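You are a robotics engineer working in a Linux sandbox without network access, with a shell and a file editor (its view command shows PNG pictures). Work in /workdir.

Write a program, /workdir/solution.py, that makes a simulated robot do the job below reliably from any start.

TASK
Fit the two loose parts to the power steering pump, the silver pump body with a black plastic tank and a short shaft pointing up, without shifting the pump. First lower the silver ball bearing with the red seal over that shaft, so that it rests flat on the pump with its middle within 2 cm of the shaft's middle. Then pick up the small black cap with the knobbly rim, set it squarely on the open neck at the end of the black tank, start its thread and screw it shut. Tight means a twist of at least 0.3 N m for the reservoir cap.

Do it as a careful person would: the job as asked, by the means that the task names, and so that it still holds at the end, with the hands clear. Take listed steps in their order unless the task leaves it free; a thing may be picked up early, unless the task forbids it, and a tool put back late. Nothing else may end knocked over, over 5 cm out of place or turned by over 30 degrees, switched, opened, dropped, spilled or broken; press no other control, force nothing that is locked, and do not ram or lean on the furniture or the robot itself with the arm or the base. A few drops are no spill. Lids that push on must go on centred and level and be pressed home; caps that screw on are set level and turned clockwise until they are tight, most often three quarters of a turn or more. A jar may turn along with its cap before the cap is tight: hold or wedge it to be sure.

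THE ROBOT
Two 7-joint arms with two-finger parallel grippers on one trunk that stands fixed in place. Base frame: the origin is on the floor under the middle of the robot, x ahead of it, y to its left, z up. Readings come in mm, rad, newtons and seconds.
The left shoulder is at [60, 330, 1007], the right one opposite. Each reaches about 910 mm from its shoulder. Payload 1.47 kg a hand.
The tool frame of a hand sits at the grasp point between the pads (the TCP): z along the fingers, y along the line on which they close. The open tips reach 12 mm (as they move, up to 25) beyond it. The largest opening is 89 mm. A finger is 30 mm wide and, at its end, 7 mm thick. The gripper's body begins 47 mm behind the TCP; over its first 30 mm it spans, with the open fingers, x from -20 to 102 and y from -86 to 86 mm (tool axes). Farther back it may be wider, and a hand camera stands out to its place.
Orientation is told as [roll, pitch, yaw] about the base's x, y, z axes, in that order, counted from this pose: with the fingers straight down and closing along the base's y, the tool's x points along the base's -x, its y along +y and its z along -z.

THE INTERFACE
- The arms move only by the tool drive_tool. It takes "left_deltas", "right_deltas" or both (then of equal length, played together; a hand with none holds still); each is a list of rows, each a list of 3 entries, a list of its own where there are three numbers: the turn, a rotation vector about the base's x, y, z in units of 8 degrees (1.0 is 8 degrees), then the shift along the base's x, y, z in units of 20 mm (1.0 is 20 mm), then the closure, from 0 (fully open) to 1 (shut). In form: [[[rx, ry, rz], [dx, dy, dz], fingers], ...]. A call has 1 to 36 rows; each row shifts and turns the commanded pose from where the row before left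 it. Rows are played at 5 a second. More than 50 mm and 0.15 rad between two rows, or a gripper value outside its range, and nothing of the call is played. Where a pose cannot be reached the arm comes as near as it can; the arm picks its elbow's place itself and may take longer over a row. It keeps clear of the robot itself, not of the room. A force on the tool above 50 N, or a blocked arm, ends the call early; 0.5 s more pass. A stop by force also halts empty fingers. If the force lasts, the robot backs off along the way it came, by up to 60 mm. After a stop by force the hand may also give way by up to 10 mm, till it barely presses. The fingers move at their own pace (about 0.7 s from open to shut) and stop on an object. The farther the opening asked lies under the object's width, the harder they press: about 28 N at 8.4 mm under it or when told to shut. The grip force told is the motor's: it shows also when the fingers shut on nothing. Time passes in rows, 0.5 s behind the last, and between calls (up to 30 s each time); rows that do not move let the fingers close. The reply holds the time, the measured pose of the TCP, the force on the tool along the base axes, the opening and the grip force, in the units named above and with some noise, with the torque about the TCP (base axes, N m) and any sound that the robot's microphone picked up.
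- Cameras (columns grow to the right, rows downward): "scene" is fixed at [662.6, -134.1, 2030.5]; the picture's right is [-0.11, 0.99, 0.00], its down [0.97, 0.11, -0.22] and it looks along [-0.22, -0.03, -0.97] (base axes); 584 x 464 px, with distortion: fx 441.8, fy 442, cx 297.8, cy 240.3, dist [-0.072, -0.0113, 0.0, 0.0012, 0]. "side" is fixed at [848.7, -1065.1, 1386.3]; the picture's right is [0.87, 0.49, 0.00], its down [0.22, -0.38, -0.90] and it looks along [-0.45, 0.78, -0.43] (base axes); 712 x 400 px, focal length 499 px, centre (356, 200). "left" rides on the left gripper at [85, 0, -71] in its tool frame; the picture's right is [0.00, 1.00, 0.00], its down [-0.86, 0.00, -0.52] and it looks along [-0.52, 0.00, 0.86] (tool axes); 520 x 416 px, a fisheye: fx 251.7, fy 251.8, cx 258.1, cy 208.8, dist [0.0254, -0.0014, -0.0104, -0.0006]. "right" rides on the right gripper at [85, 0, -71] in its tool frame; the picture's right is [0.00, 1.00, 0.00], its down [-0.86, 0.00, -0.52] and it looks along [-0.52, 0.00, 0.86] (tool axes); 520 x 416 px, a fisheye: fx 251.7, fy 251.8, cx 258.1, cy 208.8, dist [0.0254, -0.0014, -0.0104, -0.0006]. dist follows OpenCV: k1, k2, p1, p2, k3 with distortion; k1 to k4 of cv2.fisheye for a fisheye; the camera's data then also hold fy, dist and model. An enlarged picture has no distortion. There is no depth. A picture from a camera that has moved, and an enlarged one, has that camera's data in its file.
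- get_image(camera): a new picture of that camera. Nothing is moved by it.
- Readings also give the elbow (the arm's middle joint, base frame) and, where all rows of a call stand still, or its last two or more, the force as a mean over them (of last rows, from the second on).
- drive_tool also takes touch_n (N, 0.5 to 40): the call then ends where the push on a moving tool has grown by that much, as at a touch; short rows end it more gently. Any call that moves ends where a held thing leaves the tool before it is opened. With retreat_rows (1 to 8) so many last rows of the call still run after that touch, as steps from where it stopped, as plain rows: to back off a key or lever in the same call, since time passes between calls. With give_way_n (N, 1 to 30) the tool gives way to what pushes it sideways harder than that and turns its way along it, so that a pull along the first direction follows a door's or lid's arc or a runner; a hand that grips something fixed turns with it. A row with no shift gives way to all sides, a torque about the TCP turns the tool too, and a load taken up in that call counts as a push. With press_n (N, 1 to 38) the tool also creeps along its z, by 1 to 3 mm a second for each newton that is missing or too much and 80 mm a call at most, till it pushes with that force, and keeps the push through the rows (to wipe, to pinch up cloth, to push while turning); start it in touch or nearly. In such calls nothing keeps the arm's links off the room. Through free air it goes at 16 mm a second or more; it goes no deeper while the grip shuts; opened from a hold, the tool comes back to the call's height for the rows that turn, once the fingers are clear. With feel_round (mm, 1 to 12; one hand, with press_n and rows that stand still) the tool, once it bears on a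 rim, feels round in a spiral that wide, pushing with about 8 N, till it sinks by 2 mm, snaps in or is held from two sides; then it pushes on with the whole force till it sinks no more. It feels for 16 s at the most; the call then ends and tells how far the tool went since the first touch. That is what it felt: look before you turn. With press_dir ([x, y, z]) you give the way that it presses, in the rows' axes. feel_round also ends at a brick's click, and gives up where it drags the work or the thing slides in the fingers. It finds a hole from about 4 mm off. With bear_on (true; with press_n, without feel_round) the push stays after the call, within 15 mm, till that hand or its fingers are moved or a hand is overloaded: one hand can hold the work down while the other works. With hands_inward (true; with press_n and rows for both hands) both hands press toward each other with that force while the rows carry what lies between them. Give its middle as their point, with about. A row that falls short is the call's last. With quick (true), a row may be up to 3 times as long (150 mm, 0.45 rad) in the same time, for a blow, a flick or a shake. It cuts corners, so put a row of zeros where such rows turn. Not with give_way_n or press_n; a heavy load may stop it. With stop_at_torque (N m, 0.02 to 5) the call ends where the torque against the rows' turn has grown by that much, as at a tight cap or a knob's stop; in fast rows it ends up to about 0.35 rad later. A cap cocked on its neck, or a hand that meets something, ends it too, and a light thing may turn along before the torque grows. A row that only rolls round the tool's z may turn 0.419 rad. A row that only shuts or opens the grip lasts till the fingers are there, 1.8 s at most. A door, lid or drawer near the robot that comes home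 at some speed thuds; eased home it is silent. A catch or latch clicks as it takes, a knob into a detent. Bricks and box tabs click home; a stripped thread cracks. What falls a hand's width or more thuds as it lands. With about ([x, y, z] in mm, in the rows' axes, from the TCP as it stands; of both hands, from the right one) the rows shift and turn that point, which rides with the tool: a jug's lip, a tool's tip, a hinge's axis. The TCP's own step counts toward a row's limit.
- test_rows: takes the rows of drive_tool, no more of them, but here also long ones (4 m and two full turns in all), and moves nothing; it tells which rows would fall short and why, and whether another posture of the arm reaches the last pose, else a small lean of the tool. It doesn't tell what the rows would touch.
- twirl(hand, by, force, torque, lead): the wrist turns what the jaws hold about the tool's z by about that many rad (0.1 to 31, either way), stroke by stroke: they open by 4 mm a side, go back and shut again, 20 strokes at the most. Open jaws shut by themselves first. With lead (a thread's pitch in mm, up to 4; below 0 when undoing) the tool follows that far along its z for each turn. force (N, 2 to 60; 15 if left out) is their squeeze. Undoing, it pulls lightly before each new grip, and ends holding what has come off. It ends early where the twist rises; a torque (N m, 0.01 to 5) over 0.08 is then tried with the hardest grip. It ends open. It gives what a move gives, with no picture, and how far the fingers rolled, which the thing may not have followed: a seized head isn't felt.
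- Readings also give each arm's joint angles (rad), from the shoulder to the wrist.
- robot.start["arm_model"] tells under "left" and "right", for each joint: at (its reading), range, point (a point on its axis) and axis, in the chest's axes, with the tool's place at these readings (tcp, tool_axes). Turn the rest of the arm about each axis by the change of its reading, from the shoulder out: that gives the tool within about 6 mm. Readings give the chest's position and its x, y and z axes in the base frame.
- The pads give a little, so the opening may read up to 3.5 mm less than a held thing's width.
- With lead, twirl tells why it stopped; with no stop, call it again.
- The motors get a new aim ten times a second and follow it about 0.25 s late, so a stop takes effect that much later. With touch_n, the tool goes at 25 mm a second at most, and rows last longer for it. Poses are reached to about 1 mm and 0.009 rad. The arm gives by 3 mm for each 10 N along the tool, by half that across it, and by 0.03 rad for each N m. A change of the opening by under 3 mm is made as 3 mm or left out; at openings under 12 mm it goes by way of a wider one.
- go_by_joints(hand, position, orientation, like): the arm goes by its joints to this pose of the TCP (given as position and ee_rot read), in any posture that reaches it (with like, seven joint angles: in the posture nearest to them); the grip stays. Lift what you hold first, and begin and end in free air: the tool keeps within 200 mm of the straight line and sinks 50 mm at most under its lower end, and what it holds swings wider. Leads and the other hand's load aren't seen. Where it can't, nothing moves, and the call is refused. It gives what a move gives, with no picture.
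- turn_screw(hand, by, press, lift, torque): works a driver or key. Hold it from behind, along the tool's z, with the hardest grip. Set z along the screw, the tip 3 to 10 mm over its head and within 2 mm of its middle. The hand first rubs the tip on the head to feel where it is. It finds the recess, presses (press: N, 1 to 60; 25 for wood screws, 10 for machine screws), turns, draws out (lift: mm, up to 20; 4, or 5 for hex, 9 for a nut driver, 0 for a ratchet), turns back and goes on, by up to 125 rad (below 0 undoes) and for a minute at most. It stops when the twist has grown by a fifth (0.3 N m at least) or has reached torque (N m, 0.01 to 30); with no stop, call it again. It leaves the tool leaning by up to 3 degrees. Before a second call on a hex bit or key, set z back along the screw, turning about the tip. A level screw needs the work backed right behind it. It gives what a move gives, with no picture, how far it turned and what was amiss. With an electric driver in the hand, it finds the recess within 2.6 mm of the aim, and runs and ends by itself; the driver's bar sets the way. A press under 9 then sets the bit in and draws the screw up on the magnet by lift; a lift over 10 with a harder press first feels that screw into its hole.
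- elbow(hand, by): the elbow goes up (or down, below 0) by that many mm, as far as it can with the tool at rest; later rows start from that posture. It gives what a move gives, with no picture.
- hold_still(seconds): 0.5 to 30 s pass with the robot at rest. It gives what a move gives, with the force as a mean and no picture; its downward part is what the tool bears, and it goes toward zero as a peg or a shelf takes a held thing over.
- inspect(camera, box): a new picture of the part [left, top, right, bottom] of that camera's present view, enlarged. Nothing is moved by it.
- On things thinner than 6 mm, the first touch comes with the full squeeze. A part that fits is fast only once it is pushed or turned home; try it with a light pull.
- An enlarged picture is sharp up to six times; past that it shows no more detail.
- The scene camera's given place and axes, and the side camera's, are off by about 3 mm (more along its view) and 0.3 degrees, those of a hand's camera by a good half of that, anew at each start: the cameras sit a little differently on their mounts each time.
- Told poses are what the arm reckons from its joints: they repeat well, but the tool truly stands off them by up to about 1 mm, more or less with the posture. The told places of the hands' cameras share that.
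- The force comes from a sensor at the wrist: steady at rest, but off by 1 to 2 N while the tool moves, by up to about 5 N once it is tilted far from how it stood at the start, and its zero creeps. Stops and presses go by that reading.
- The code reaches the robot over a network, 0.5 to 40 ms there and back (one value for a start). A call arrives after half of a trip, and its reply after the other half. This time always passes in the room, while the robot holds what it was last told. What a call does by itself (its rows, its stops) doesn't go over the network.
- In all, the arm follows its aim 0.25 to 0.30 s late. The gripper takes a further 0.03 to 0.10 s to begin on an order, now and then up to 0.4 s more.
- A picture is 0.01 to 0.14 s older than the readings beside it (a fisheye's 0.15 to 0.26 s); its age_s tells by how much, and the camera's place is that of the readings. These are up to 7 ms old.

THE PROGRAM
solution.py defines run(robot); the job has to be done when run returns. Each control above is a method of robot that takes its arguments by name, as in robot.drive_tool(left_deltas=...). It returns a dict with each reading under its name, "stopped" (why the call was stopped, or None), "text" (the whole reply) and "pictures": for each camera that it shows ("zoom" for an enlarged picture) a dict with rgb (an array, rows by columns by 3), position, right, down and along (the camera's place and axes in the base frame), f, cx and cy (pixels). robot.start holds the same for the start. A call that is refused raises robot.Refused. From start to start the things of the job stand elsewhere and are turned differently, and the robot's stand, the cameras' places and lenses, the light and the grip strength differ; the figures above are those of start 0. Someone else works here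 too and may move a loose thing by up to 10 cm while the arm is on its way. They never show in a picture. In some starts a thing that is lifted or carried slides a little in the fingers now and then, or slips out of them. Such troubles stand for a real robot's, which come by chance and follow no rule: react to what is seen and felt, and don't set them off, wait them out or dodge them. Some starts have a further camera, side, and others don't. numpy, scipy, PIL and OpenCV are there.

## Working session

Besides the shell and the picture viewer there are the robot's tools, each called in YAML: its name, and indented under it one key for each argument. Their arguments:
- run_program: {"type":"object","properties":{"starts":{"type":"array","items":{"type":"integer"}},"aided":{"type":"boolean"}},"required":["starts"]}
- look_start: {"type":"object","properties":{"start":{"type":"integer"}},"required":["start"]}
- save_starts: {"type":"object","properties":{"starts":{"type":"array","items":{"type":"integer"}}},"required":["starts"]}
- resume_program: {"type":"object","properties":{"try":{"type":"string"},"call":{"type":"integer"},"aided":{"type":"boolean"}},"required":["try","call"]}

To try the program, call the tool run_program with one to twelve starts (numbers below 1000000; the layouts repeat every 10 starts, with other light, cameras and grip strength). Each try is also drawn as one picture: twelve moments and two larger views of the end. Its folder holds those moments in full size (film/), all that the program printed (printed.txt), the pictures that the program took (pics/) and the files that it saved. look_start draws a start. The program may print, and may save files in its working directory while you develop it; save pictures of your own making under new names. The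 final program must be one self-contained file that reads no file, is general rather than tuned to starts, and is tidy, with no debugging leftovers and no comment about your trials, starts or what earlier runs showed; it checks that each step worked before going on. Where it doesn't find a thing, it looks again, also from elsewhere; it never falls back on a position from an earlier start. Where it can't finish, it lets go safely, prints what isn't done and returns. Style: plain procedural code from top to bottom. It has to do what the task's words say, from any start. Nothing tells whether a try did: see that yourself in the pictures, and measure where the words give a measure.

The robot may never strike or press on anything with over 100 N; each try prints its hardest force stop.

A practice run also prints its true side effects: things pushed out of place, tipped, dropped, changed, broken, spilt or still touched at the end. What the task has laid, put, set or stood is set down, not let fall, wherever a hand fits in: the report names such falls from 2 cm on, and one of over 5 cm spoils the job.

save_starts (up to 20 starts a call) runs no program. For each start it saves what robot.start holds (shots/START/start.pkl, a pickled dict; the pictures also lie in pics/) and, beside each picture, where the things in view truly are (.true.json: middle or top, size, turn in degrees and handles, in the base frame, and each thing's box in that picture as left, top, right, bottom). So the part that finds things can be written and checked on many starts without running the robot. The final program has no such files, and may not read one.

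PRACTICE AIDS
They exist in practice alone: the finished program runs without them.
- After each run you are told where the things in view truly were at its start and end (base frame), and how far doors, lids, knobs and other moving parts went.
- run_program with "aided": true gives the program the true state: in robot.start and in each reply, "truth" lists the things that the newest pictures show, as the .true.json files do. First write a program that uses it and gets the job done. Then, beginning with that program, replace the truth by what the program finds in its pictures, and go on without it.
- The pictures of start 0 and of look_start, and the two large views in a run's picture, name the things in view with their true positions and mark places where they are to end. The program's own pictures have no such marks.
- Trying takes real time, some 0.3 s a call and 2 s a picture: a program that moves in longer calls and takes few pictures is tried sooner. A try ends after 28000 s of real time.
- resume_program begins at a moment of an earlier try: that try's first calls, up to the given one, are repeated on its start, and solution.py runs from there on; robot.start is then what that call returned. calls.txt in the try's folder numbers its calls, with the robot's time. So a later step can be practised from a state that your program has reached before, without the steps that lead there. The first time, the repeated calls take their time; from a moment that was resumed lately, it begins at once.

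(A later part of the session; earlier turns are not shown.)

View /workdir/v/scene0.png

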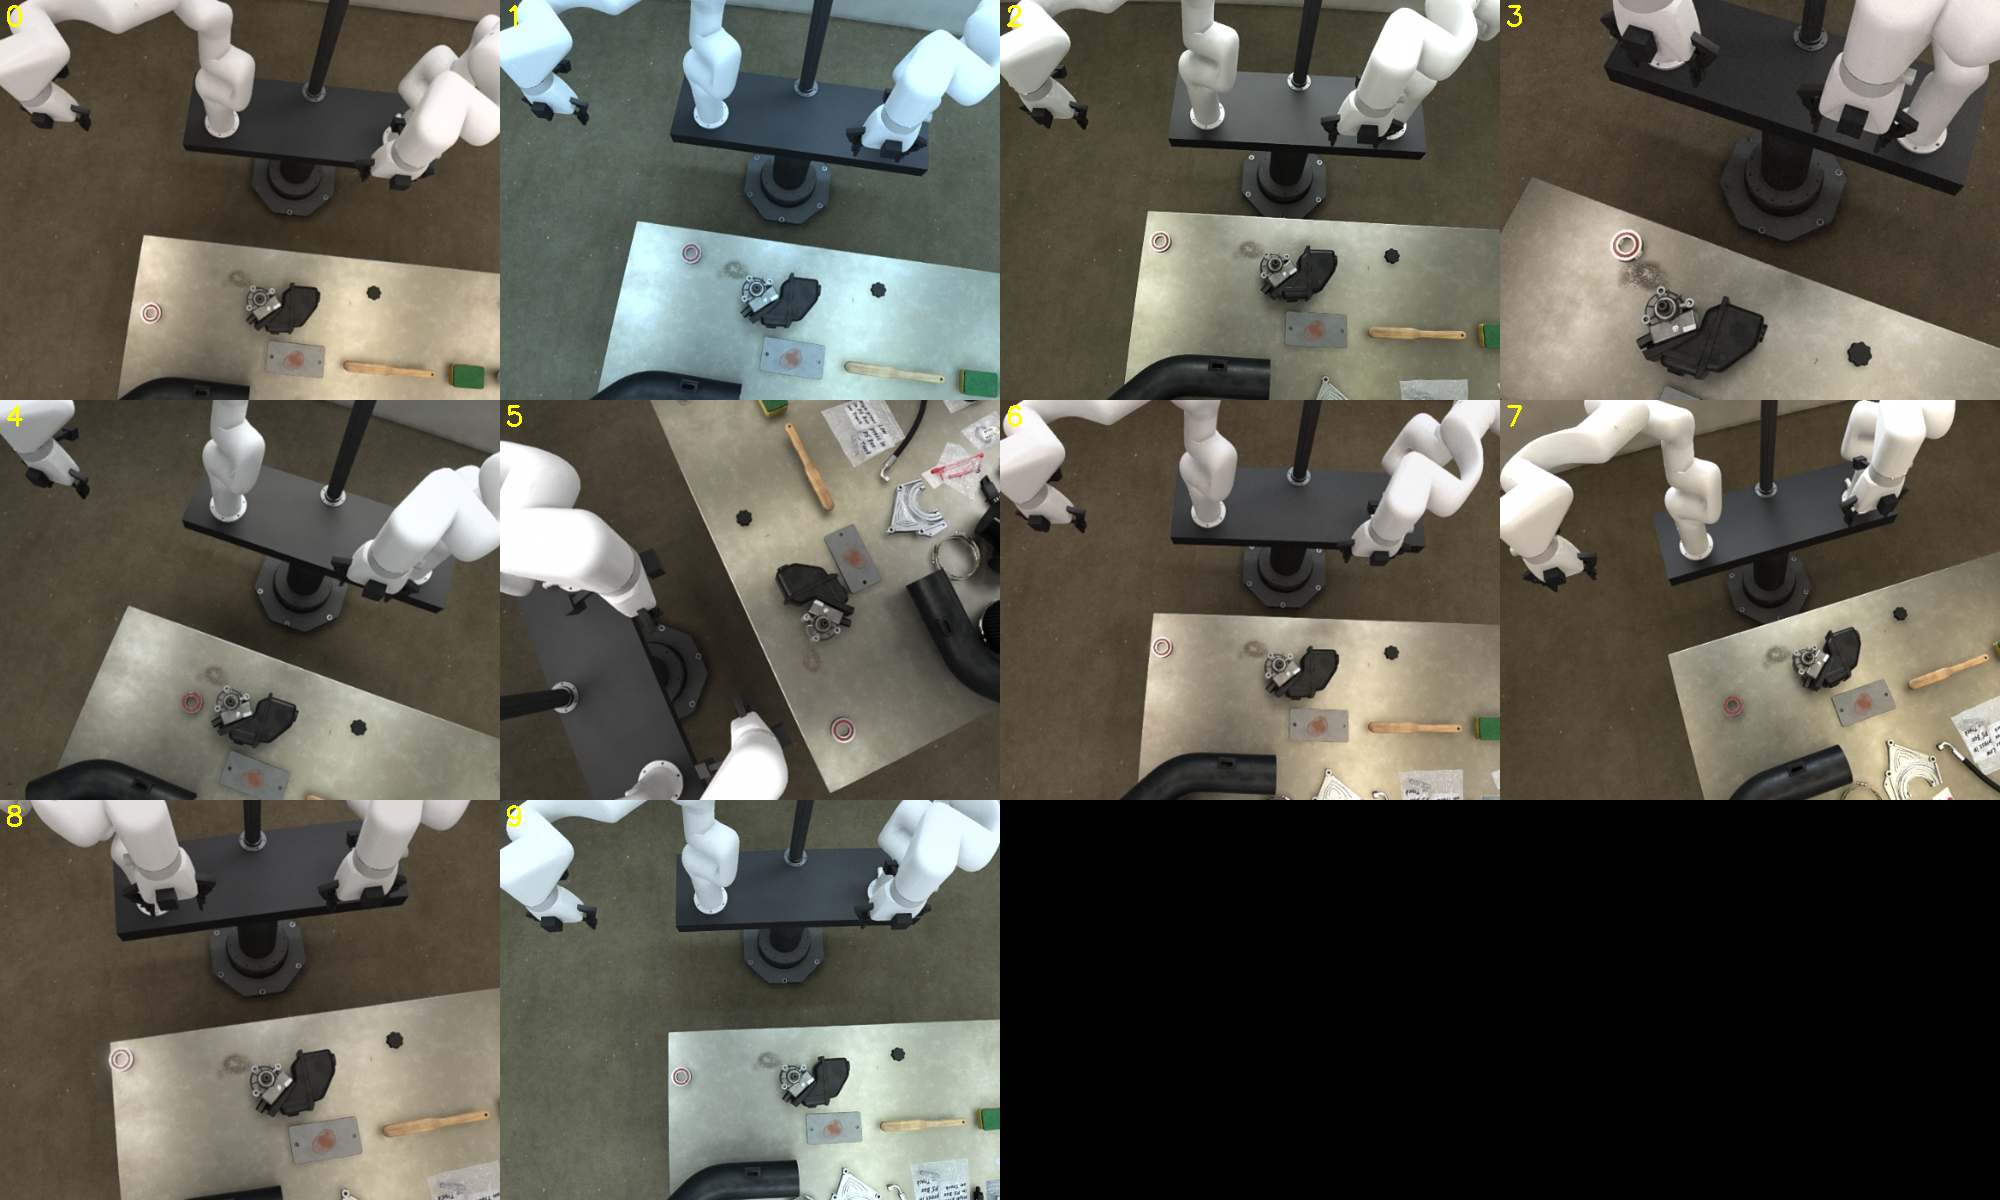

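View /workdir/v/scene1.png

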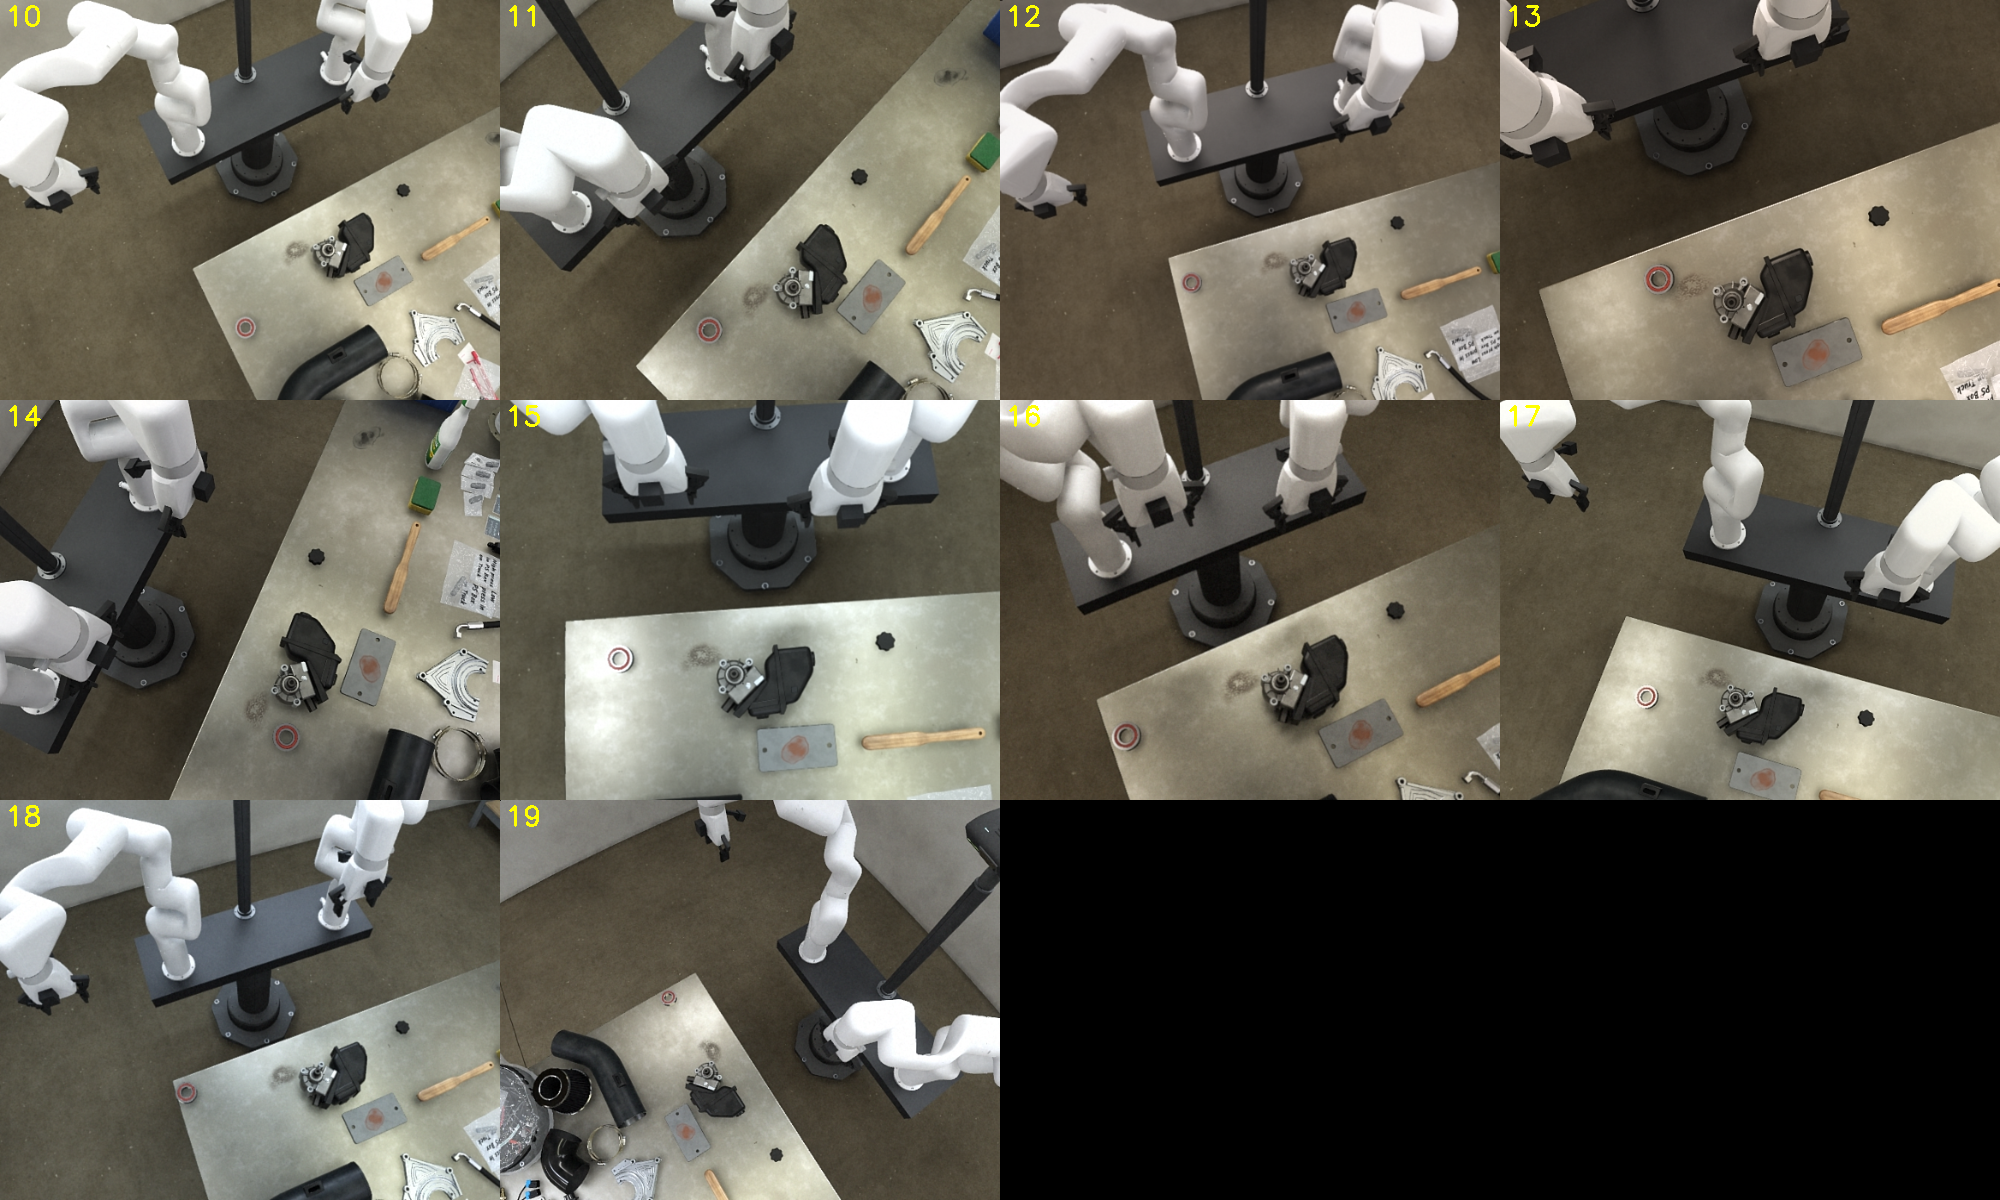

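```bash
cd /workdir; cat > lib.py <<'EOF'
import numpy as np, cv2, pickle
from scipy.spatial.transform import Rotation as Rot
R0 = np.diag([-1.0, 1.0, -1.0])
S = {}
def upd(r):
    for k, v in r.items():
        if k != 'pictures': S[k] = v
    return r
def pos(h): return np.array(S[h + '_position'], float)
def rot(h): return Rot.from_euler('xyz', S[h + '_ee_rot']).as_matrix() @ R0
def rpy(R): return Rot.from_matrix(R @ R0.T).as_euler('xyz')
def rows_to(h, p, R, grip, step=40.0, turn=0.13, p0=None, Rs=None):
    p0 = pos(h) if p0 is None else p0
    Rs = rot(h) if Rs is None else Rs
    d = np.asarray(p, float) - p0
    w = Rot.from_matrix(R @ Rs.T).as_rotvec()
    n = int(max(1, np.ceil(np.linalg.norm(d) / step), np.ceil(np.linalg.norm(w) / turn)))
    return [[(np.degrees(w) / 8 / n).tolist(), (d / 20 / n).tolist(), grip]] * n
def move(robot, h, p, R, grip, step=40.0, turn=0.13, **kw):
    rows = rows_to(h, p, R, grip, step, turn)
    for i in range(0, len(rows), 36):
        r = upd(robot.drive_tool(**{h + '_deltas': rows[i:i + 36]}, **kw))
        if r['stopped']: break
    return r
def frame(z, x):
    z = np.array(z, float); z /= np.linalg.norm(z)
    x = np.array(x, float); x -= z * (x @ z); x /= np.linalg.norm(x)
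    return np.column_stack([x, np.cross(z, x), z])
EOF
cat lib.py > solution.py; cat >> solution.py <<'EOF'
def run(robot):
    upd(robot.start)
    print(robot.start.get('truth'))
    r = robot.inspect(camera='scene', box=[280, 310, 380, 400]); print(r['text']); print({k:(v if k!='rgb' else v.shape) for k,v in r['pictures']['zoom'].items()})
    r = robot.inspect(camera='side', box=[470, 160, 590, 260])
    r = move(robot, 'left', [690, 0, 1080], R0, 0); print(r['text'], list(r.get('pictures', {})))
    r = robot.get_image(camera='left'); print(r['text']); print(r.get('truth'))
    r = robot.inspect(camera='left', box=[130, 100, 390, 308]); print({k:(v if k!='rgb' else v.shape) for k,v in r['pictures']['zoom'].items()})
    r = move(robot, 'left', [660, 200, 1080], R0, 0)
    R = frame([0, -1, -0.3], [0, 0, 1])
    print(robot.test_rows(left_deltas=rows_to('left', [660, 200, 1000], R, 0)))
    r = move(robot, 'left', [660, 200, 1000], R, 0); print(r['text'])
    r = robot.get_image(camera='left')
    r = robot.inspect(camera='left', box=[160, 100, 360, 260])
    r = robot.get_image(camera='side')
EOF
```

```text
(no output)
```

run_program:
  starts: [0]
  aided: true

```text
start 0: the program ran to its end; ended at 8 s after 11 calls; force stops 0; side effects: none; picture: runs/002_start0/film.png
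truly, at the start (base frame, mm): sealed ball bearing middle [754.0, -443.0, 868.0], turned -167.0 degrees; power steering pump middle [696.0, -56.0, 900.0], turned 0.0 degrees; reservoir cap middle [620.0, 220.0, 867.0], turned -90.0 degrees
truly, at the end (base frame, mm): sealed ball bearing middle [754.0, -443.0, 868.0], turned -167.0 degrees; power steering pump middle [696.0, -56.0, 900.0], turned 0.0 degrees; reservoir cap middle [620.0, 220.0, 867.0], turned -90.0 degrees; wire brush middle [835.0, 270.0, 880.0], turned -90.0 degrees; bare steel backing plate middle [835.0, 0.0, 865.0], turned -90.0 degrees; pump shaft middle [674.0, -122.0, 953.0], turned to 0.0 degrees (shut 0.0, open 360.0); sponge middle [835.0, 510.0, 876.0]; steering hose fitting middle [1041.0, 183.0, 870.0], turned -90.0 degrees; marked bag middle [1043.0, 324.0, 867.0], turned -90.0 degrees; machined pump bracket middle [1031.0, 48.0, 871.0], turned -90.0 degrees
truly, parts that move: pump shaft turns from 0 (shut) to 360 (open) degrees: 0 at the start, 0 to 0 on the way, 0 at the end
, 40.0], 'yaw': -90.0, 'tilt': 0, 'foot_top_z': [860.0, 900.0], 'handles': [[835.0, 346.0, 893.0]]}]
{'position': array([ 522.3,   34.2, 1180.7]), 'right': array([-1.5e-03,  1.0e+00,  7.0e-04]), 'down': array([8.555e-01, 8.000e-04, 5.178e-01]), 'along': array([ 0.5178,  0.0015, -0.8555]), 'f': 430.8, 'cx': 255.2, 'cy': 270.7, 'age_s': 0.213, 'rgb': (520, 520, 3)}
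{'stopped': None, 'text': 'every row is in reach', 'every row is in reach': '', 'truth': [{'name': 'sealed ball bearing', 'centre': [754.0, -443.0, 868.0], 'size': [62.0, 62.0, 16.0], 'yaw': -167.0, 'tilt': 0, 'foot_top_z': [860.0, 876.0]}, {'name': 'power steering pump', 'centre': [696.0, -56.0, 900.0], 'size': [145.0, 80.0, 212.0], 'yaw': 0.0, 'tilt': 90, 'foot_top_z': [860.0, 940.0]}, {'name': 'reservoir cap', 'centre': [620.0, 220.0, 867.0], 'size': [44.0, 44.0, 15.0], 'yaw': -90.0, 'tilt': 0, 'foot_top_z': [860.0, 875.0]}, {'name': 'wire brush', 'centre': [835.0, 270.0, 880.0], 'size': [266.0, 30.0, 40.0], 'yaw': -90.0, 'tilt': 0, 'foot_top_z': [860.0, 900.0], 'handles': [[835.0, 346.0, 893.0]]}, {'name': 'bare steel backing plate', 'centre': [835.0, 0.0, 865.0], 'size': [170.0, 90.0, 10.0], 'yaw': -90.0, 'tilt': 0, 'foot_top_z': [860.0, 870.0]}, {'name': 'pump shaft', 'centre': [674.0, -122.0, 953.0], 'moves': 'turns', 'axis': [0.0, 0.0, 1.0], 'pivot': [674.0, -122.0, 860.0], 'now': 0.0, 'shut_open': [0.0, 360.0]}, {'name': 'sponge', 'centre': [835.0, 510.0, 876.0], 'corners': [[865.0, 465.0, 863.0], [865.0, 555.0, 863.0], [805.0, 555.0, 863.0], [805.0, 465.0, 889.0]], 'top_z': 892.0}, {'name': 'steering hose fitting', 'centre': [1041.0, 183.0, 870.0], 'size': [67.0, 68.0, 21.0], 'yaw': -90.0, 'tilt': 3, 'foot_top_z': [858.0, 882.0]}], 'pictures': {}}
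time_s: 7.6
left_position: [660.8, 200.4, 999.8]
left_ee_rot: [0.003, 1.283, 1.574]
left_force: [-0.1, -2.2, 1.8]
left_torque: [0.3, 0.03, 0.05]
left_opening: 88.8
left_grip_force: 0.0
left_joint angles: [-0.325, 0.618, 0.206, 1.503, 1.141, 1.496, -2.107]
left_elbow: [263.9, 387.0, 1215.9]
right_position: [308.8, -644.1, 1193.3]
right_ee_rot: [0.001, 0.0, 0.0]
right_force: [0.2, 0.0, 0.2]
right_torque: [-0.01, 0.03, 0.0]
right_opening: 88.8
right_grip_force: 0.0
right_joint angles: [-0.391, -0.194, -0.428, 1.571, -0.08, 1.749, 2.316]
right_elbow: [43.0, -346.1, 1304.1]
left joints allow a turn about the tool's z of: [0.873, -5.061]
chest position: [-0.2, 0.1, 1007.1]
chest axes: [[1.0, 0.0001, 0.0001], [-0.0001, 1.0, 0.0], [-0.0001, 0.0, 1.0]]
```

```bash
cd /workdir; ls -R runs/002_start0; cat runs/002_start0/printed.txt | cut -c1-600; cat runs/002_start0/calls.txt | cut -c1-200
```

```text
runs/002_start0:
calls.txt
film
film.png
pics
printed.txt
solution.py

runs/002_start0/film:
00_0s.png
01_0s.png
02_0s.png
03_8s.png
04_8s.png
05_8s.png
06_8s.png
07_8s.png
08_8s.png
09_8s.png
10_8s.png
11_8s.png

runs/002_start0/pics:
000_left.json
000_left.png
000_right.json
000_right.png
000_scene.json
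000_scene.png
000_side.json
000_side.png
001_zoom.json
001_zoom.png
002_zoom.json
002_zoom.png
004_left.json
004_left.png
005_zoom.json
005_zoom.png
010_left.json
010_left.png
011_zoom.json
011_zoom.png
012_side.json
012_side.png
[{'name': 'sealed ball bearing', 'centre': [754.0, -443.0, 868.0], 'size': [62.0, 62.0, 16.0], 'yaw': -167.0, 'tilt': 0, 'foot_top_z': [860.0, 876.0]}, {'name': 'power steering pump', 'centre': [696.0, -56.0, 900.0], 'size': [145.0, 80.0, 212.0], 'yaw': 0.0, 'tilt': 90, 'foot_top_z': [860.0, 940.0]}, {'name': 'reservoir cap', 'centre': [620.0, 220.0, 867.0], 'size': [44.0, 44.0, 15.0], 'yaw': -90.0, 'tilt': 0, 'foot_top_z': [860.0, 875.0]}]
5.03 times; it has an f, cx and cy of its own
{'position': array([ 662.6, -134.1, 2030.5]), 'right': array([-0.1132,  0.9936,  0.    ]), 'down': array([ 0.9686,  0.1103, -0.2227]), 'along': array([-0.2213, -0.0252, -0.9749]), 'f': 2223.8, 'cx': 128.1, 'cy': -351.5, 'age_s': 0.093, 'rgb': (462, 584, 3)}
time_s: 2.4
left_position: [607.7, 33.8, 1110.8]
left_ee_rot: [0.0, -0.002, 0.0]
left_force: [0.0, -0.1, -0.4]
left_torque: [0.01, -0.02, 0.0]
left_opening: 88.8
left_grip_force: 0.0
left_joint angles: [0.569, 0.827, -0.307, 0.405, 0.239, 1.922, -2.702]
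left_elbow: [279.0, 209.0, 1167.9]
left hand out of reach, approached as far as the arm can: row 8 (row 8: the arm is stretched; short by 22.0 mm and 0.0 rad)
right_position: [308.8, -644.3, 1193.3]
right_ee_rot: [0.001, 0.0, 0.0]
right_force: [0.0, 0.3, 0.3]
right_torque: [-0.04, 0.0, -0.01]
right_opening: 88.8
right_grip_force: 0.2
right_joint angles: [-0.391, -0.195, -0.428, 1.571, -0.08, 1.749, 2.316]
right_elbow: [43.0, -346.1, 1304.1]
left joints allow a turn about the tool's z of: [0.349, -5.76]
chest position: [0.0, 0.1, 1007.1]
chest axes: [[1.0, 0.0, -0.0001], [0.0, 1.0, 0.0], [0.0001, 0.0, 1.0]] []
taken
[{'name': 'sealed ball bearing', 'centre': [754.0, -443.0, 868.0], 'size': [62.0, 62.0, 16.0], 'yaw': -167.0, 'tilt': 0, 'foot_top_z': [860.0, 876.0]}, {'name': 'power steering pump', 'centre': [696.0, -56.0, 900.0], 'size': [145.0, 80.0, 212.0], 'yaw': 0.0, 'tilt': 90, 'foot_top_z': [860.0, 940.0]}, {'name': 'pump shaft', 'centre': [674.0, -122.0, 953.0], 'moves': 'turns', 'axis': [0.0, 0.0, 1.0], 'pivot': [674.0, -122.0, 860.0], 'now': 0.0, 'shut_open': [0.0, 360.0]}, {'name': 'reservoir cap', 'centre': [620.0, 220.0, 867.0], 'size': [44.0, 44.0, 15.0], 'yaw': -90.0, 'tilt': 0, 'foot_top_z':
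{'position': array([ 522.3,   34.2, 1180.7]), 'right': array([-1.5e-03,  1.0e+00,  7.0e-04]), 'down': array([8.555e-01, 8.000e-04, 5.178e-01]), 'along': array([ 0.5178,  0.0015, -0.8555]), 'f': 430.8, 'cx': 255.2, 'cy': 270.7, 'age_s': 0.213, 'rgb': (520, 520, 3)}
{'stopped': None, 'text': 'every row is in reach', 'every row is in reach': '', 'truth': [{'name': 'sealed ball bearing', 'centre': [754.0, -443.0, 868.0], 'size': [62.0, 62.0, 16.0], 'yaw': -167.0, 'tilt': 0, 'foot_top_z': [860.0, 876.0]}, {'name': 'power steering pump', 'centre': [696.0, -56.0, 900.0], 'size': [145.0, 80.0, 212.0], 'yaw': 0.0, 'tilt': 90, 'foot_top_z': [860.0, 940.0]}, {'name': 'reservoir cap', 'centre': [620.0, 220.0, 867.0], 'size': [44.0, 44.0, 15.0], 'yaw': -90.0, 'tilt': 0, 'foot_top_z': [860.0, 875.0]}, {'name': 'wire brush', 'centre': [835.0, 270.0, 880.0], 'size': [2
time_s: 7.6
left_position: [660.8, 200.4, 999.8]
left_ee_rot: [0.003, 1.283, 1.574]
left_force: [-0.1, -2.2, 1.8]
left_torque: [0.3, 0.03, 0.05]
left_opening: 88.8
left_grip_force: 0.0
left_joint angles: [-0.325, 0.618, 0.206, 1.503, 1.141, 1.496, -2.107]
left_elbow: [263.9, 387.0, 1215.9]
right_position: [308.8, -644.1, 1193.3]
right_ee_rot: [0.001, 0.0, 0.0]
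right_force: [0.2, 0.0, 0.2]
right_torque: [-0.01, 0.03, 0.0]
right_opening: 88.8
right_grip_force: 0.0
right_joint angles: [-0.391, -0.194, -0.428, 1.571, -0.08, 1.749, 2.316]
right_elbow: [43.0, -346.1, 1304.1]
left joints allow a turn about the tool's z of: [0.873, -5.061]
chest position: [-0.2, 0.1, 1007.1]
chest axes: [[1.0, 0.0001, 0.0001], [-0.0001, 1.0, 0.0], [-0.0001, 0.0, 1.0]]
1 0.1 s inspect
2 0.1 s inspect
3 2.4 s drive_tool
4 2.4 s get_image
5 2.4 s inspect
6 4.0 s drive_tool
7 4.0 s test_rows
8 7.6 s drive_tool
9 7.6 s get_image
10 7.6 s inspect
11 7.6 s get_image
```

View /workdir/runs/002_start0/film.png

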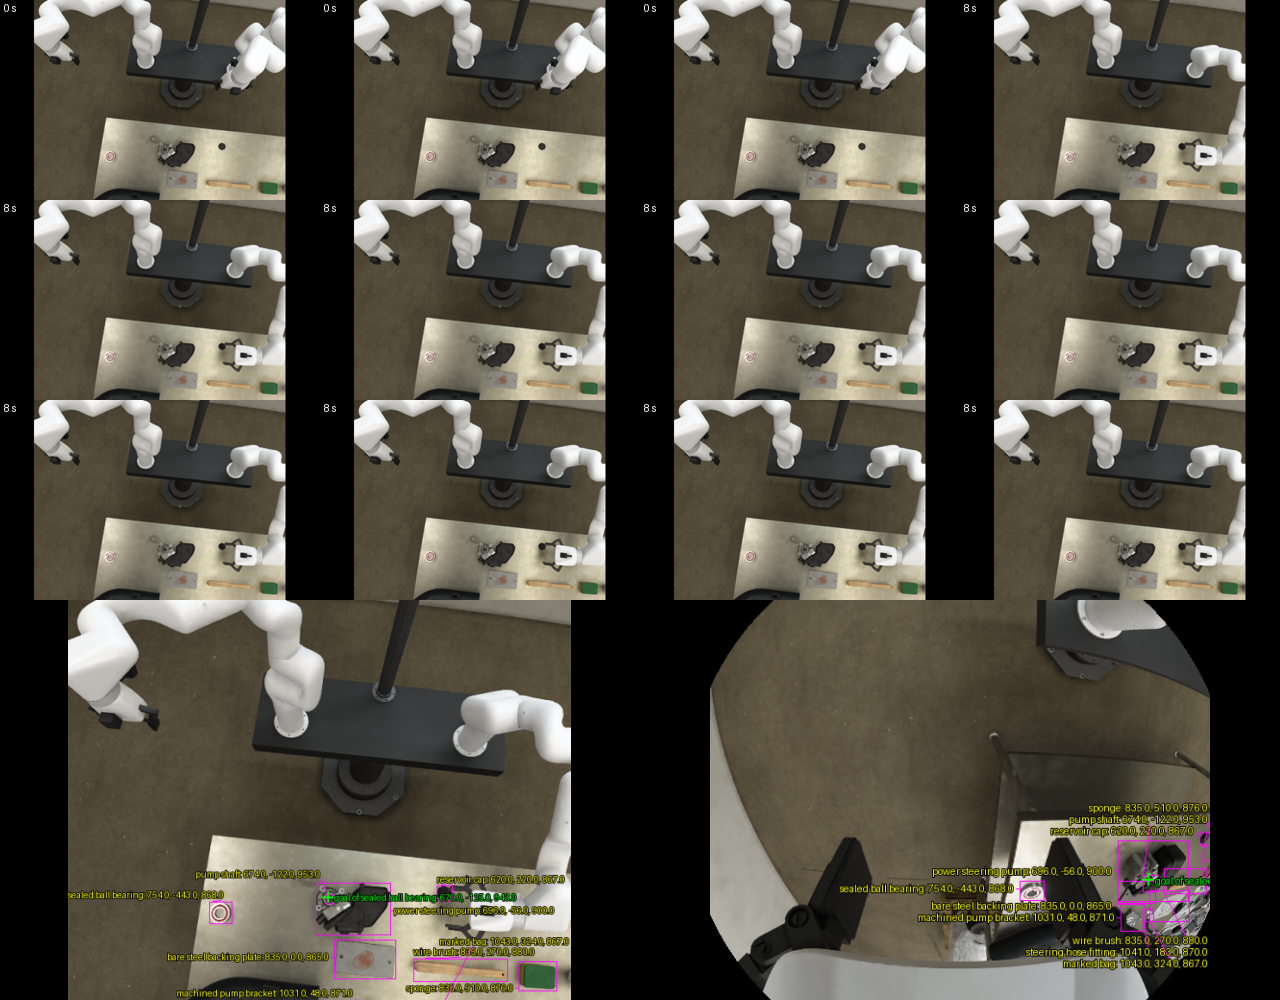

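View /workdir/runs/002_start0/pics/001_zoom.png

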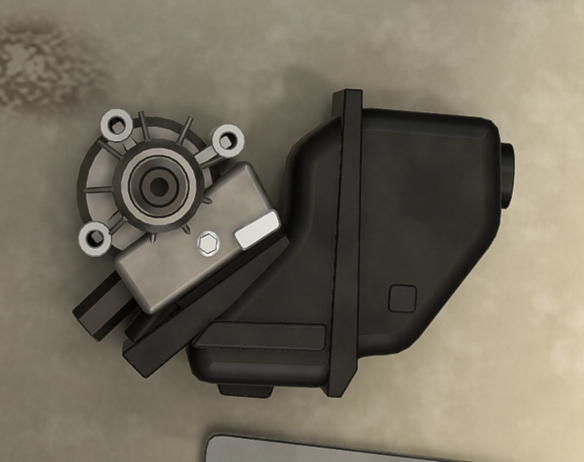

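View /workdir/runs/002_start0/pics/002_zoom.png

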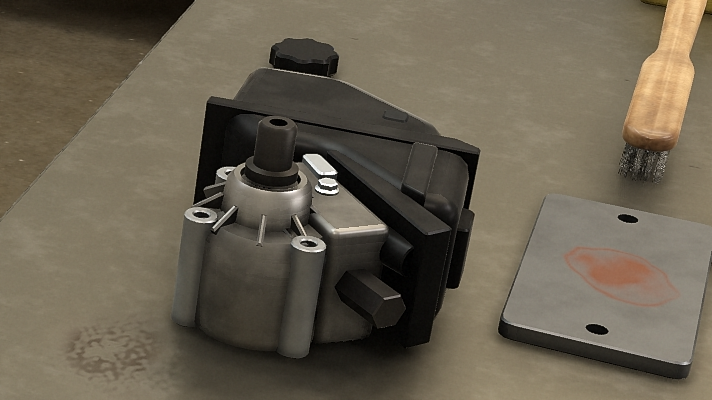

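View /workdir/runs/002_start0/pics/005_zoom.png

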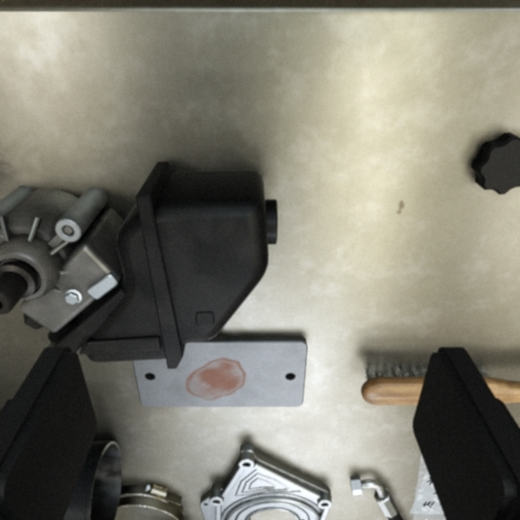

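View /workdir/runs/002_start0/pics/011_zoom.png

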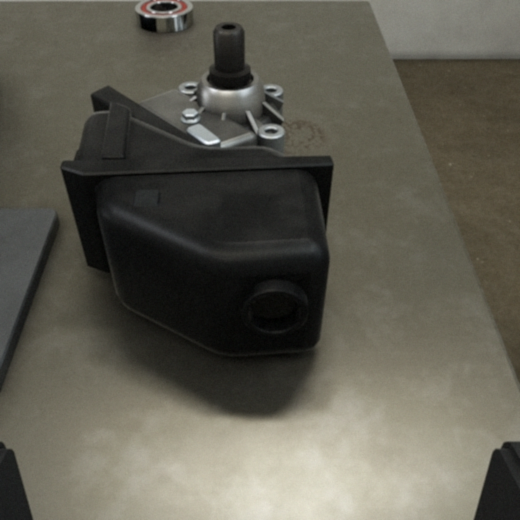

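View /workdir/runs/002_start0/pics/010_left.png

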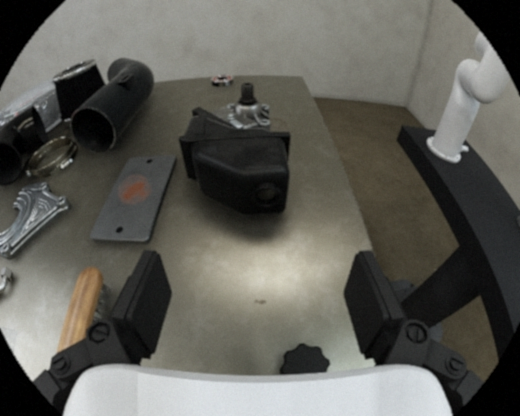

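View /workdir/runs/002_start0/pics/012_side.png

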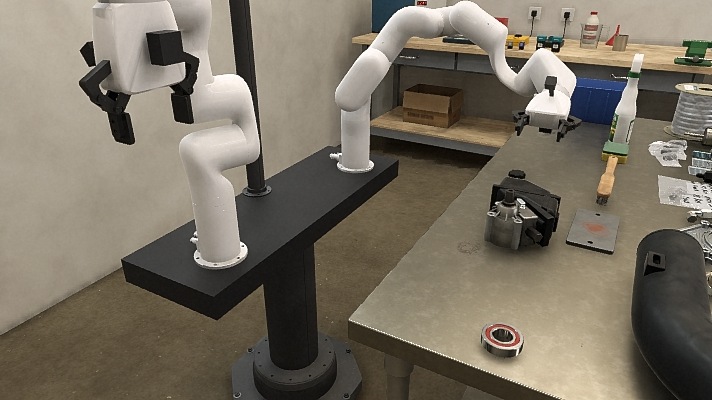

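```bash
cd /workdir; cat > geo.py <<'EOF'
import numpy as np, cv2, json
def load(path):
    p = json.load(open(path + '.json'))
    for k in ('position','right','down','along'): p[k] = np.array(p[k], float)
    p['rgb'] = cv2.imread(path + '.png')[:, :, ::-1].copy()
    return p
def project(p, P):
    q = (np.asarray(P, float) - p['position']) @ np.array([p['right'], p['down'], p['along']]).T
    x, y, z = q[..., 0], q[..., 1], q[..., 2]
    m = p.get('model'); d = p.get('dist')
    if m == 'fisheye':
        r = np.hypot(x, y) + 1e-9; t = np.arctan2(r, z)
        td = t * (1 + d[0]*t**2 + d[1]*t**4 + d[2]*t**6 + d[3]*t**8)
        u, v = x / r * td, y / r * td
    else:
        u, v = x / z, y / z
        if d is not None:
            r2 = u*u + v*v; k = 1 + d[0]*r2 + d[1]*r2**2 + d[4]*r2**3
            u, v = u*k + 2*d[2]*u*v + d[3]*(r2+2*u*u), v*k + d[2]*(r2+2*v*v) + 2*d[3]*u*v
    return np.stack([p['f']*u + p['cx'], p.get('fy', p['f'])*v + p['cy']], -1)
def ray(p, uv):
    uv = np.array(uv, float).reshape(-1, 1, 2)
    K = np.array([[p['f'],0,p['cx']],[0,p.get('fy',p['f']),p['cy']],[0,0,1]])
    if p.get('model') == 'fisheye': n = cv2.fisheye.undistortPoints(uv, K, np.array(p['dist'],float))
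    else: n = cv2.undistortPoints(uv, K, np.array(p.get('dist', [0,0,0,0,0]),float))
    n = n.reshape(-1,2)
    d = n[:, :1]*p['right'] + n[:, 1:]*p['down'] + p['along']
    return (d/np.linalg.norm(d,axis=1,keepdims=True)).squeeze()
def tri(*obs):
    A = np.zeros((3,3)); b = np.zeros(3)
    for p, uv in obs:
        d = ray(p, uv); M = np.eye(3) - np.outer(d,d); A += M; b += M @ p['position']
    X = np.linalg.solve(A,b)
    return X.round(1), [ (project(p,X)-uv).round(1).tolist() for p,uv in obs]
def onplane(p, uv, ax, val):
    d = ray(p, uv); return (p['position'] + d*(val-p['position'][ax])/d[ax]).round(1)
def bright(im, g=0.5): return (255*(im/255.)**g).astype(np.uint8)
EOF
python3 -c "
from geo import *
d='runs/002_start0/pics/'
a,b,c,e=[load(d+n) for n in ['001_zoom','002_zoom','005_zoom','011_zoom']]
print('shaft top',tri((a,(157,187)),(b,(277,122)),(e,(229,27))))
print('bolt',tri((a,(208,243)),(b,(328,182)),(c,(73,297)),(e,(190,114))))
print('ear1',tri((a,(227,141)),(c,(67,229)),(e,(271,131))))
print('ear2',tri((a,(116,125)),(b,(201,215)),(e,(273,91))))
print('ear3',tri((a,(95,238)),(b,(308,243)),(e,(190,88))))
print('neck',tri((a,(513,177)),(c,(277,222)),(e,(276,309))))
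print(onplane(a,(508,143),2,900),onplane(a,(504,209),2,900), onplane(a,(500,177),2,900))
cv2.imwrite('v/a.png',cv2.resize(bright(e['rgb'])[230:380,190:360,::-1],None,fx=5,fy=5,interpolation=cv2.INTER_CUBIC))
"
```

```text
shaft top (array([ 672.7, -120.9,  969.5]), [[-3.2, -5.1], [11.2, -1.0], [5.2, 2.1]])
bolt (array([696.5, -93.5, 930. ]), [[-3.6, -4.6], [9.6, -1.0], [0.9, 0.7], [5.3, 1.8]])
ear1 (array([649. , -88.8, 922.3]), [[-3.2, -2.1], [2.7, 3.4], [2.4, 0.7]])
ear2 (array([ 646. , -143.9,  920.7]), [[-3.9, -5.5], [9.8, -1.2], [3.2, 2.1]])
ear3 (array([ 700.9, -147.4,  920.9]), [[-3.3, -3.8], [11.2, -1.5], [5.2, 2.1]])
neck (array([649.8,  51.9, 908.8]), [[-5.5, -3.1], [3.2, 2.9], [1.4, 1.6]])
[634.7  52.5 900. ] [666.7  52.9 900. ] [651.6  49.8 900. ]
```

View /workdir/v/a.png

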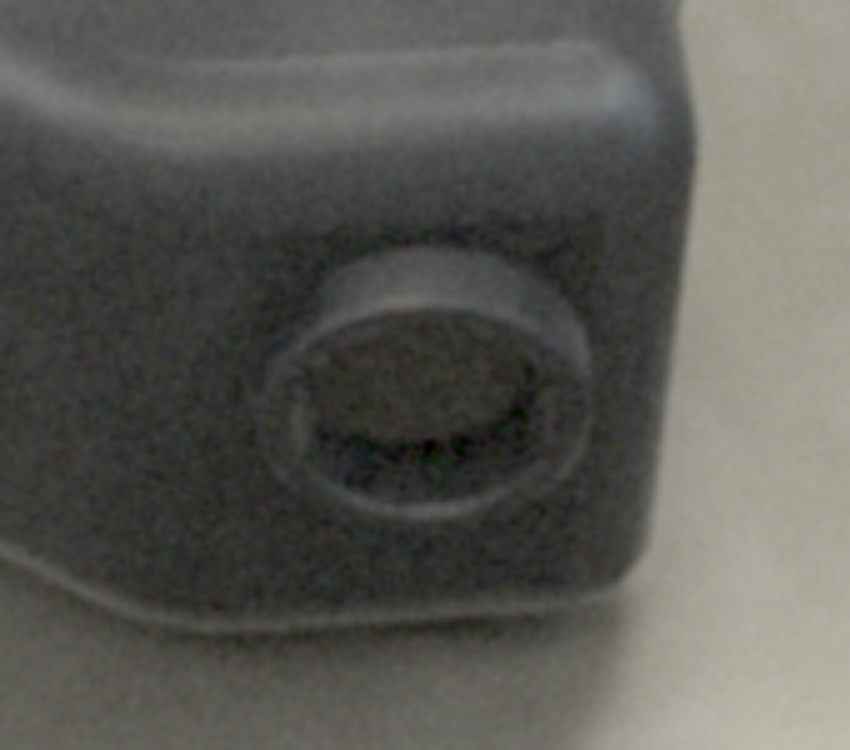

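```bash
cd /workdir; cat >> lib.py <<'EOF'
CAM_AT = np.array([85.0, 0.0, -71.0])
CAM_AX = np.column_stack([[0, 1, 0], [-0.8556, 0, -0.5177], [-0.5177, 0, 0.8556]])
def cam_pose(eye, target, up):
    a = np.array(target, float) - eye; a /= np.linalg.norm(a)
    d = -np.array(up, float); d -= a * (d @ a); d /= np.linalg.norm(d)
    R = np.column_stack([np.cross(d, a), d, a]) @ CAM_AX.T
    return np.array(eye, float) - R @ CAM_AT, R
def project(p, P):
    q = (np.asarray(P, float) - p['position']) @ np.array([p['right'], p['down'], p['along']]).T
    x, y, z = q[..., 0], q[..., 1], q[..., 2]
    m = p.get('model'); d = p.get('dist')
    if m == 'fisheye':
        r = np.hypot(x, y) + 1e-9; t = np.arctan2(r, z)
        td = t * (1 + d[0]*t**2 + d[1]*t**4 + d[2]*t**6 + d[3]*t**8)
        u, v = x / r * td, y / r * td
    else:
        u, v = x / z, y / z
        if d is not None:
            r2 = u*u + v*v; k = 1 + d[0]*r2 + d[1]*r2**2 + d[4]*r2**3
            u, v = u*k + 2*d[2]*u*v + d[3]*(r2+2*u*u), v*k + d[2]*(r2+2*v*v) + 2*d[3]*u*v
    return np.stack([p['f']*u + p['cx'], p.get('fy', p['f'])*v + p['cy']], -1)
def hand_cam(robot, h):
    c = dict(robot.start['pictures'][h]) if 'pictures' in robot.start and h in robot.start['pictures'] else dict(f=251.7, cx=258.1, cy=208.8, fy=251.8, dist=[0.0254,-0.0014,-0.0104,-0.0006], model='fisheye')
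    A = rot(h) @ CAM_AX
    c.update(position=pos(h) + rot(h) @ CAM_AT, right=A[:, 0], down=A[:, 1], along=A[:, 2])
    return c
def zoom(robot, h, P, half):
    c = hand_cam(robot, h) if h in ('left', 'right') else robot.start['pictures'][h]
    u, v = project(c, P)
    w = c['f'] * half / np.linalg.norm(np.array(P) - c['position'])
    return robot.inspect(camera=h, box=[int(u - w), int(v - w), int(u + w), int(v + w)])['pictures']['zoom']
def brief(h, r, tag=''):
    extra = [l for l in r['text'].split('\n') if not any(l.startswith(k) for k in ('time_s', 'left_', 'right_', 'chest', 'left joints', 'right joints'))]
    print(tag, 't', r['time_s'], h, r[h + '_position'], r[h + '_ee_rot'], 'F', r[h + '_force'], 'T', r[h + '_torque'], 'open', r[h + '_opening'], r[h + '_grip_force'], 'q', r[h + '_joint angles'], r['stopped'], extra)
EOF
cat lib.py > solution.py; cat >> solution.py <<'EOF'
def run(robot):
    upd(robot.start)
    neck = np.array([650, 50, 903.]); shaft = np.array([674, -122.5, 945.])
    def view(h, eye, tgt, up, half, joints=False):
        p, R = cam_pose(eye, tgt, up)
        try:
            if joints: r = upd(robot.go_by_joints(hand=h, position=p.tolist(), orientation=rpy(R).tolist()))
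            else: r = move(robot, h, p, R, 0)
        except robot.Refused as e:
            print('refused', e); return
        brief(h, r, str(p.round()))
        upd(robot.hold_still(seconds=0.5))
        zoom(robot, h, tgt, half)
    view('left', [560, 55, 1110], neck, [-1, 0, 0], 60)
    view('left', [600, 150, 1090], neck, [-1, 0, 0], 60)
    view('left', [650, 150, 1090], neck, [0, -1, 0], 60)
    view('left', [650, 55, 1110], neck, [0, -1, 0], 60)
    view('left', [720, 55, 1110], neck, [0, -1, 0], 60)
    view('left', [650, 220, 1060], neck, [0, -1, 1], 60)
    view('left', [620, 220, 1050], [620, 220, 870], [0, -1, 0], 40)
    view('left', [620, 350, 1050], [620, 220, 870], [0, -1, 0], 40)
    view('left', [560, 350, 1200], [560, 350, 870], [0, -1, 0], 140)
    view('right', [600, -443, 1080], [754, -443, 870], [-1, 0, 0], 50)
    view('right', [520, -200, 1130], shaft, [-1, 0, 0], 60)
    view('right', [674, -260, 1130], shaft, [0, 1, 0], 60)
    view('right', [674, -122.5, 1160], shaft, [0.7, 0.7, 0], 60)
    view('right', [674, -50, 1220], [696, -56, 900], [0.7, 0.7, 0], 140)
    view('right', [674, -350, 1050], shaft, [0, 0, 1], 60)
EOF
```

```text
(no output)
```

run_program:
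  starts: [0]

```text
start 0: the program ran to its end; ended at 45 s after 45 calls; force stops 0; side effects: none; picture: runs/003_start0/film.png
truly, at the start (base frame, mm): sealed ball bearing middle [754.0, -443.0, 868.0], turned -167.0 degrees; power steering pump middle [696.0, -56.0, 900.0], turned 0.0 degrees; reservoir cap middle [620.0, 220.0, 867.0], turned -90.0 degrees
truly, at the end (base frame, mm): sealed ball bearing middle [754.0, -443.0, 868.0], turned -167.0 degrees; power steering pump middle [696.0, -56.0, 900.0], turned 0.0 degrees; pump shaft middle [674.0, -122.0, 953.0], turned to 0.0 degrees (shut 0.0, open 360.0); reservoir cap middle [620.0, 220.0, 867.0], turned -90.0 degrees; bare steel backing plate middle [835.0, 0.0, 865.0], turned -90.0 degrees; sponge middle [835.0, 510.0, 876.0]; wire brush middle [835.0, 270.0, 880.0], turned -90.0 degrees; intake tube middle [1016.0, -331.0, 911.0], turned -90.0 degrees; degreaser spray bottle middle [835.0, 670.0, 995.0], turned -90.0 degrees; degreaser spray bottle trigger middle [835.0, 707.0, 1085.0], turned to -0.0 degrees (shut 0.0, open 20.0)
truly, parts that move: pump shaft turns from 0 (shut) to 360 (open) degrees: 0 at the start, 0 to 0 on the way, 0 at the end; degreaser spray bottle trigger turns from 0 (shut) to 20 (open) degrees: -0 at the start, -0 to -0 on the way, -0 at the end
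8.0 left [650.5, 167.2, 962.5] [0.0, 1.372, 1.571] F [0.0, -2.5, 1.8] T [0.26, 0.01, 0.07] open 88.8 0.1 q [-0.476, 0.696, 0.469, 1.606, 1.112, 1.353, -2.19] None []
[620. 256. 945.] t 21.1 left [619.2, 256.8, 944.8] [0.002, 0.539, 1.569] F [-0.3, -1.0, 0.6] T [0.19, -0.01, 0.03] open 88.8 0.0 q [-0.29, 0.361, 0.262, 1.721, 0.494, 1.147, -1.84] None []
[620. 318. 944.] t 23.8 left [620.1, 318.1, 944.5] [-0.007, 1.169, 1.564] F [-0.3, -1.9, 1.5] T [0.27, 0.01, 0.06] open 88.8 0.1 q [-0.607, 0.637, 0.316, 1.569, 0.892, 1.518, -2.204] None []
[ 560.  386. 1095.] t 27.2 left [560.3, 385.1, 1094.3] [0.0, 0.552, 1.572] F [-0.2, -1.0, 1.3] T [0.21, -0.03, 0.02] open 88.8 0.1 q [-0.559, 0.201, 0.232, 1.501, 0.475, 1.63, -1.913] None []
[ 691. -443. 1017.] t 32.1 right [689.9, -442.8, 1017.0] [0.005, -0.085, -0.002] F [0.3, 0.1, 0.4] T [-0.01, 0.05, 0.0] open 88.8 0.0 q [-0.103, 0.532, -0.122, 1.197, 0.087, 1.333, 2.92] None []
[ 612. -176. 1074.] t 35.3 right [612.7, -178.5, 1074.7] [0.394, -0.106, -0.045] F [0.1, -1.3, 0.3] T [0.16, 0.02, 0.04] open 88.8 0.0 q [0.878, 0.251, -0.869, 1.59, 0.602, 1.293, 3.061] None []
[ 674. -226. 1024.] t 38.6 right [625.4, -186.0, 1063.5] [0.499, 0.161, -0.258] F [0.0, 0.1, 0.3] T [-0.01, 0.01, 0.03] open 88.8 0.0 q [0.913, 1.011, -1.735, 1.361, 1.532, 2.073, 3.061] None ['right hand out of reach, approached as far as the arm can: row 4 (row 4: joint 7 at its end (1 is at the shoulder); short by 7.0 mm and 0.122 rad)']
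[ 649. -148. 1055.] t 40.4 right [625.4, -186.1, 1063.5] [0.499, 0.161, -0.258] F [-0.2, 0.1, 0.2] T [0.0, -0.02, 0.02] open 88.8 0.1 q [0.913, 1.011, -1.735, 1.363, 1.532, 2.073, 3.061] None ['right hand out of reach, approached as far as the arm can: row 1 (row 1: joint 7 at its end (1 is at the shoulder); short by 3.0 mm and 0.122 rad)']
[ 656.  -77. 1114.] t 42.2 right [625.4, -186.1, 1063.5] [0.499, 0.161, -0.258] F [-0.1, 0.2, 0.1] T [0.01, -0.01, 0.02] open 88.8 0.0 q [0.913, 1.011, -1.735, 1.363, 1.532, 2.073, 3.061] None ['right hand out of reach, approached as far as the arm can: row 1 (row 1: joint 7 at its end (1 is at the shoulder); short by 8.0 mm and 0.122 rad)']
[ 674. -270.  973.] t 44.0 right [625.4, -186.1, 1063.5] [0.499, 0.161, -0.258] F [0.0, 0.0, 0.2] T [0.03, 0.0, 0.04] open 88.8 0.0 q [0.913, 1.011, -1.735, 1.363, 1.532, 2.073, 3.061] None ['right hand out of reach, approached as far as the arm can: row 1 (row 1: joint 7 at its end (1 is at the shoulder); short by 10.0 mm and 0.122 rad)']
```

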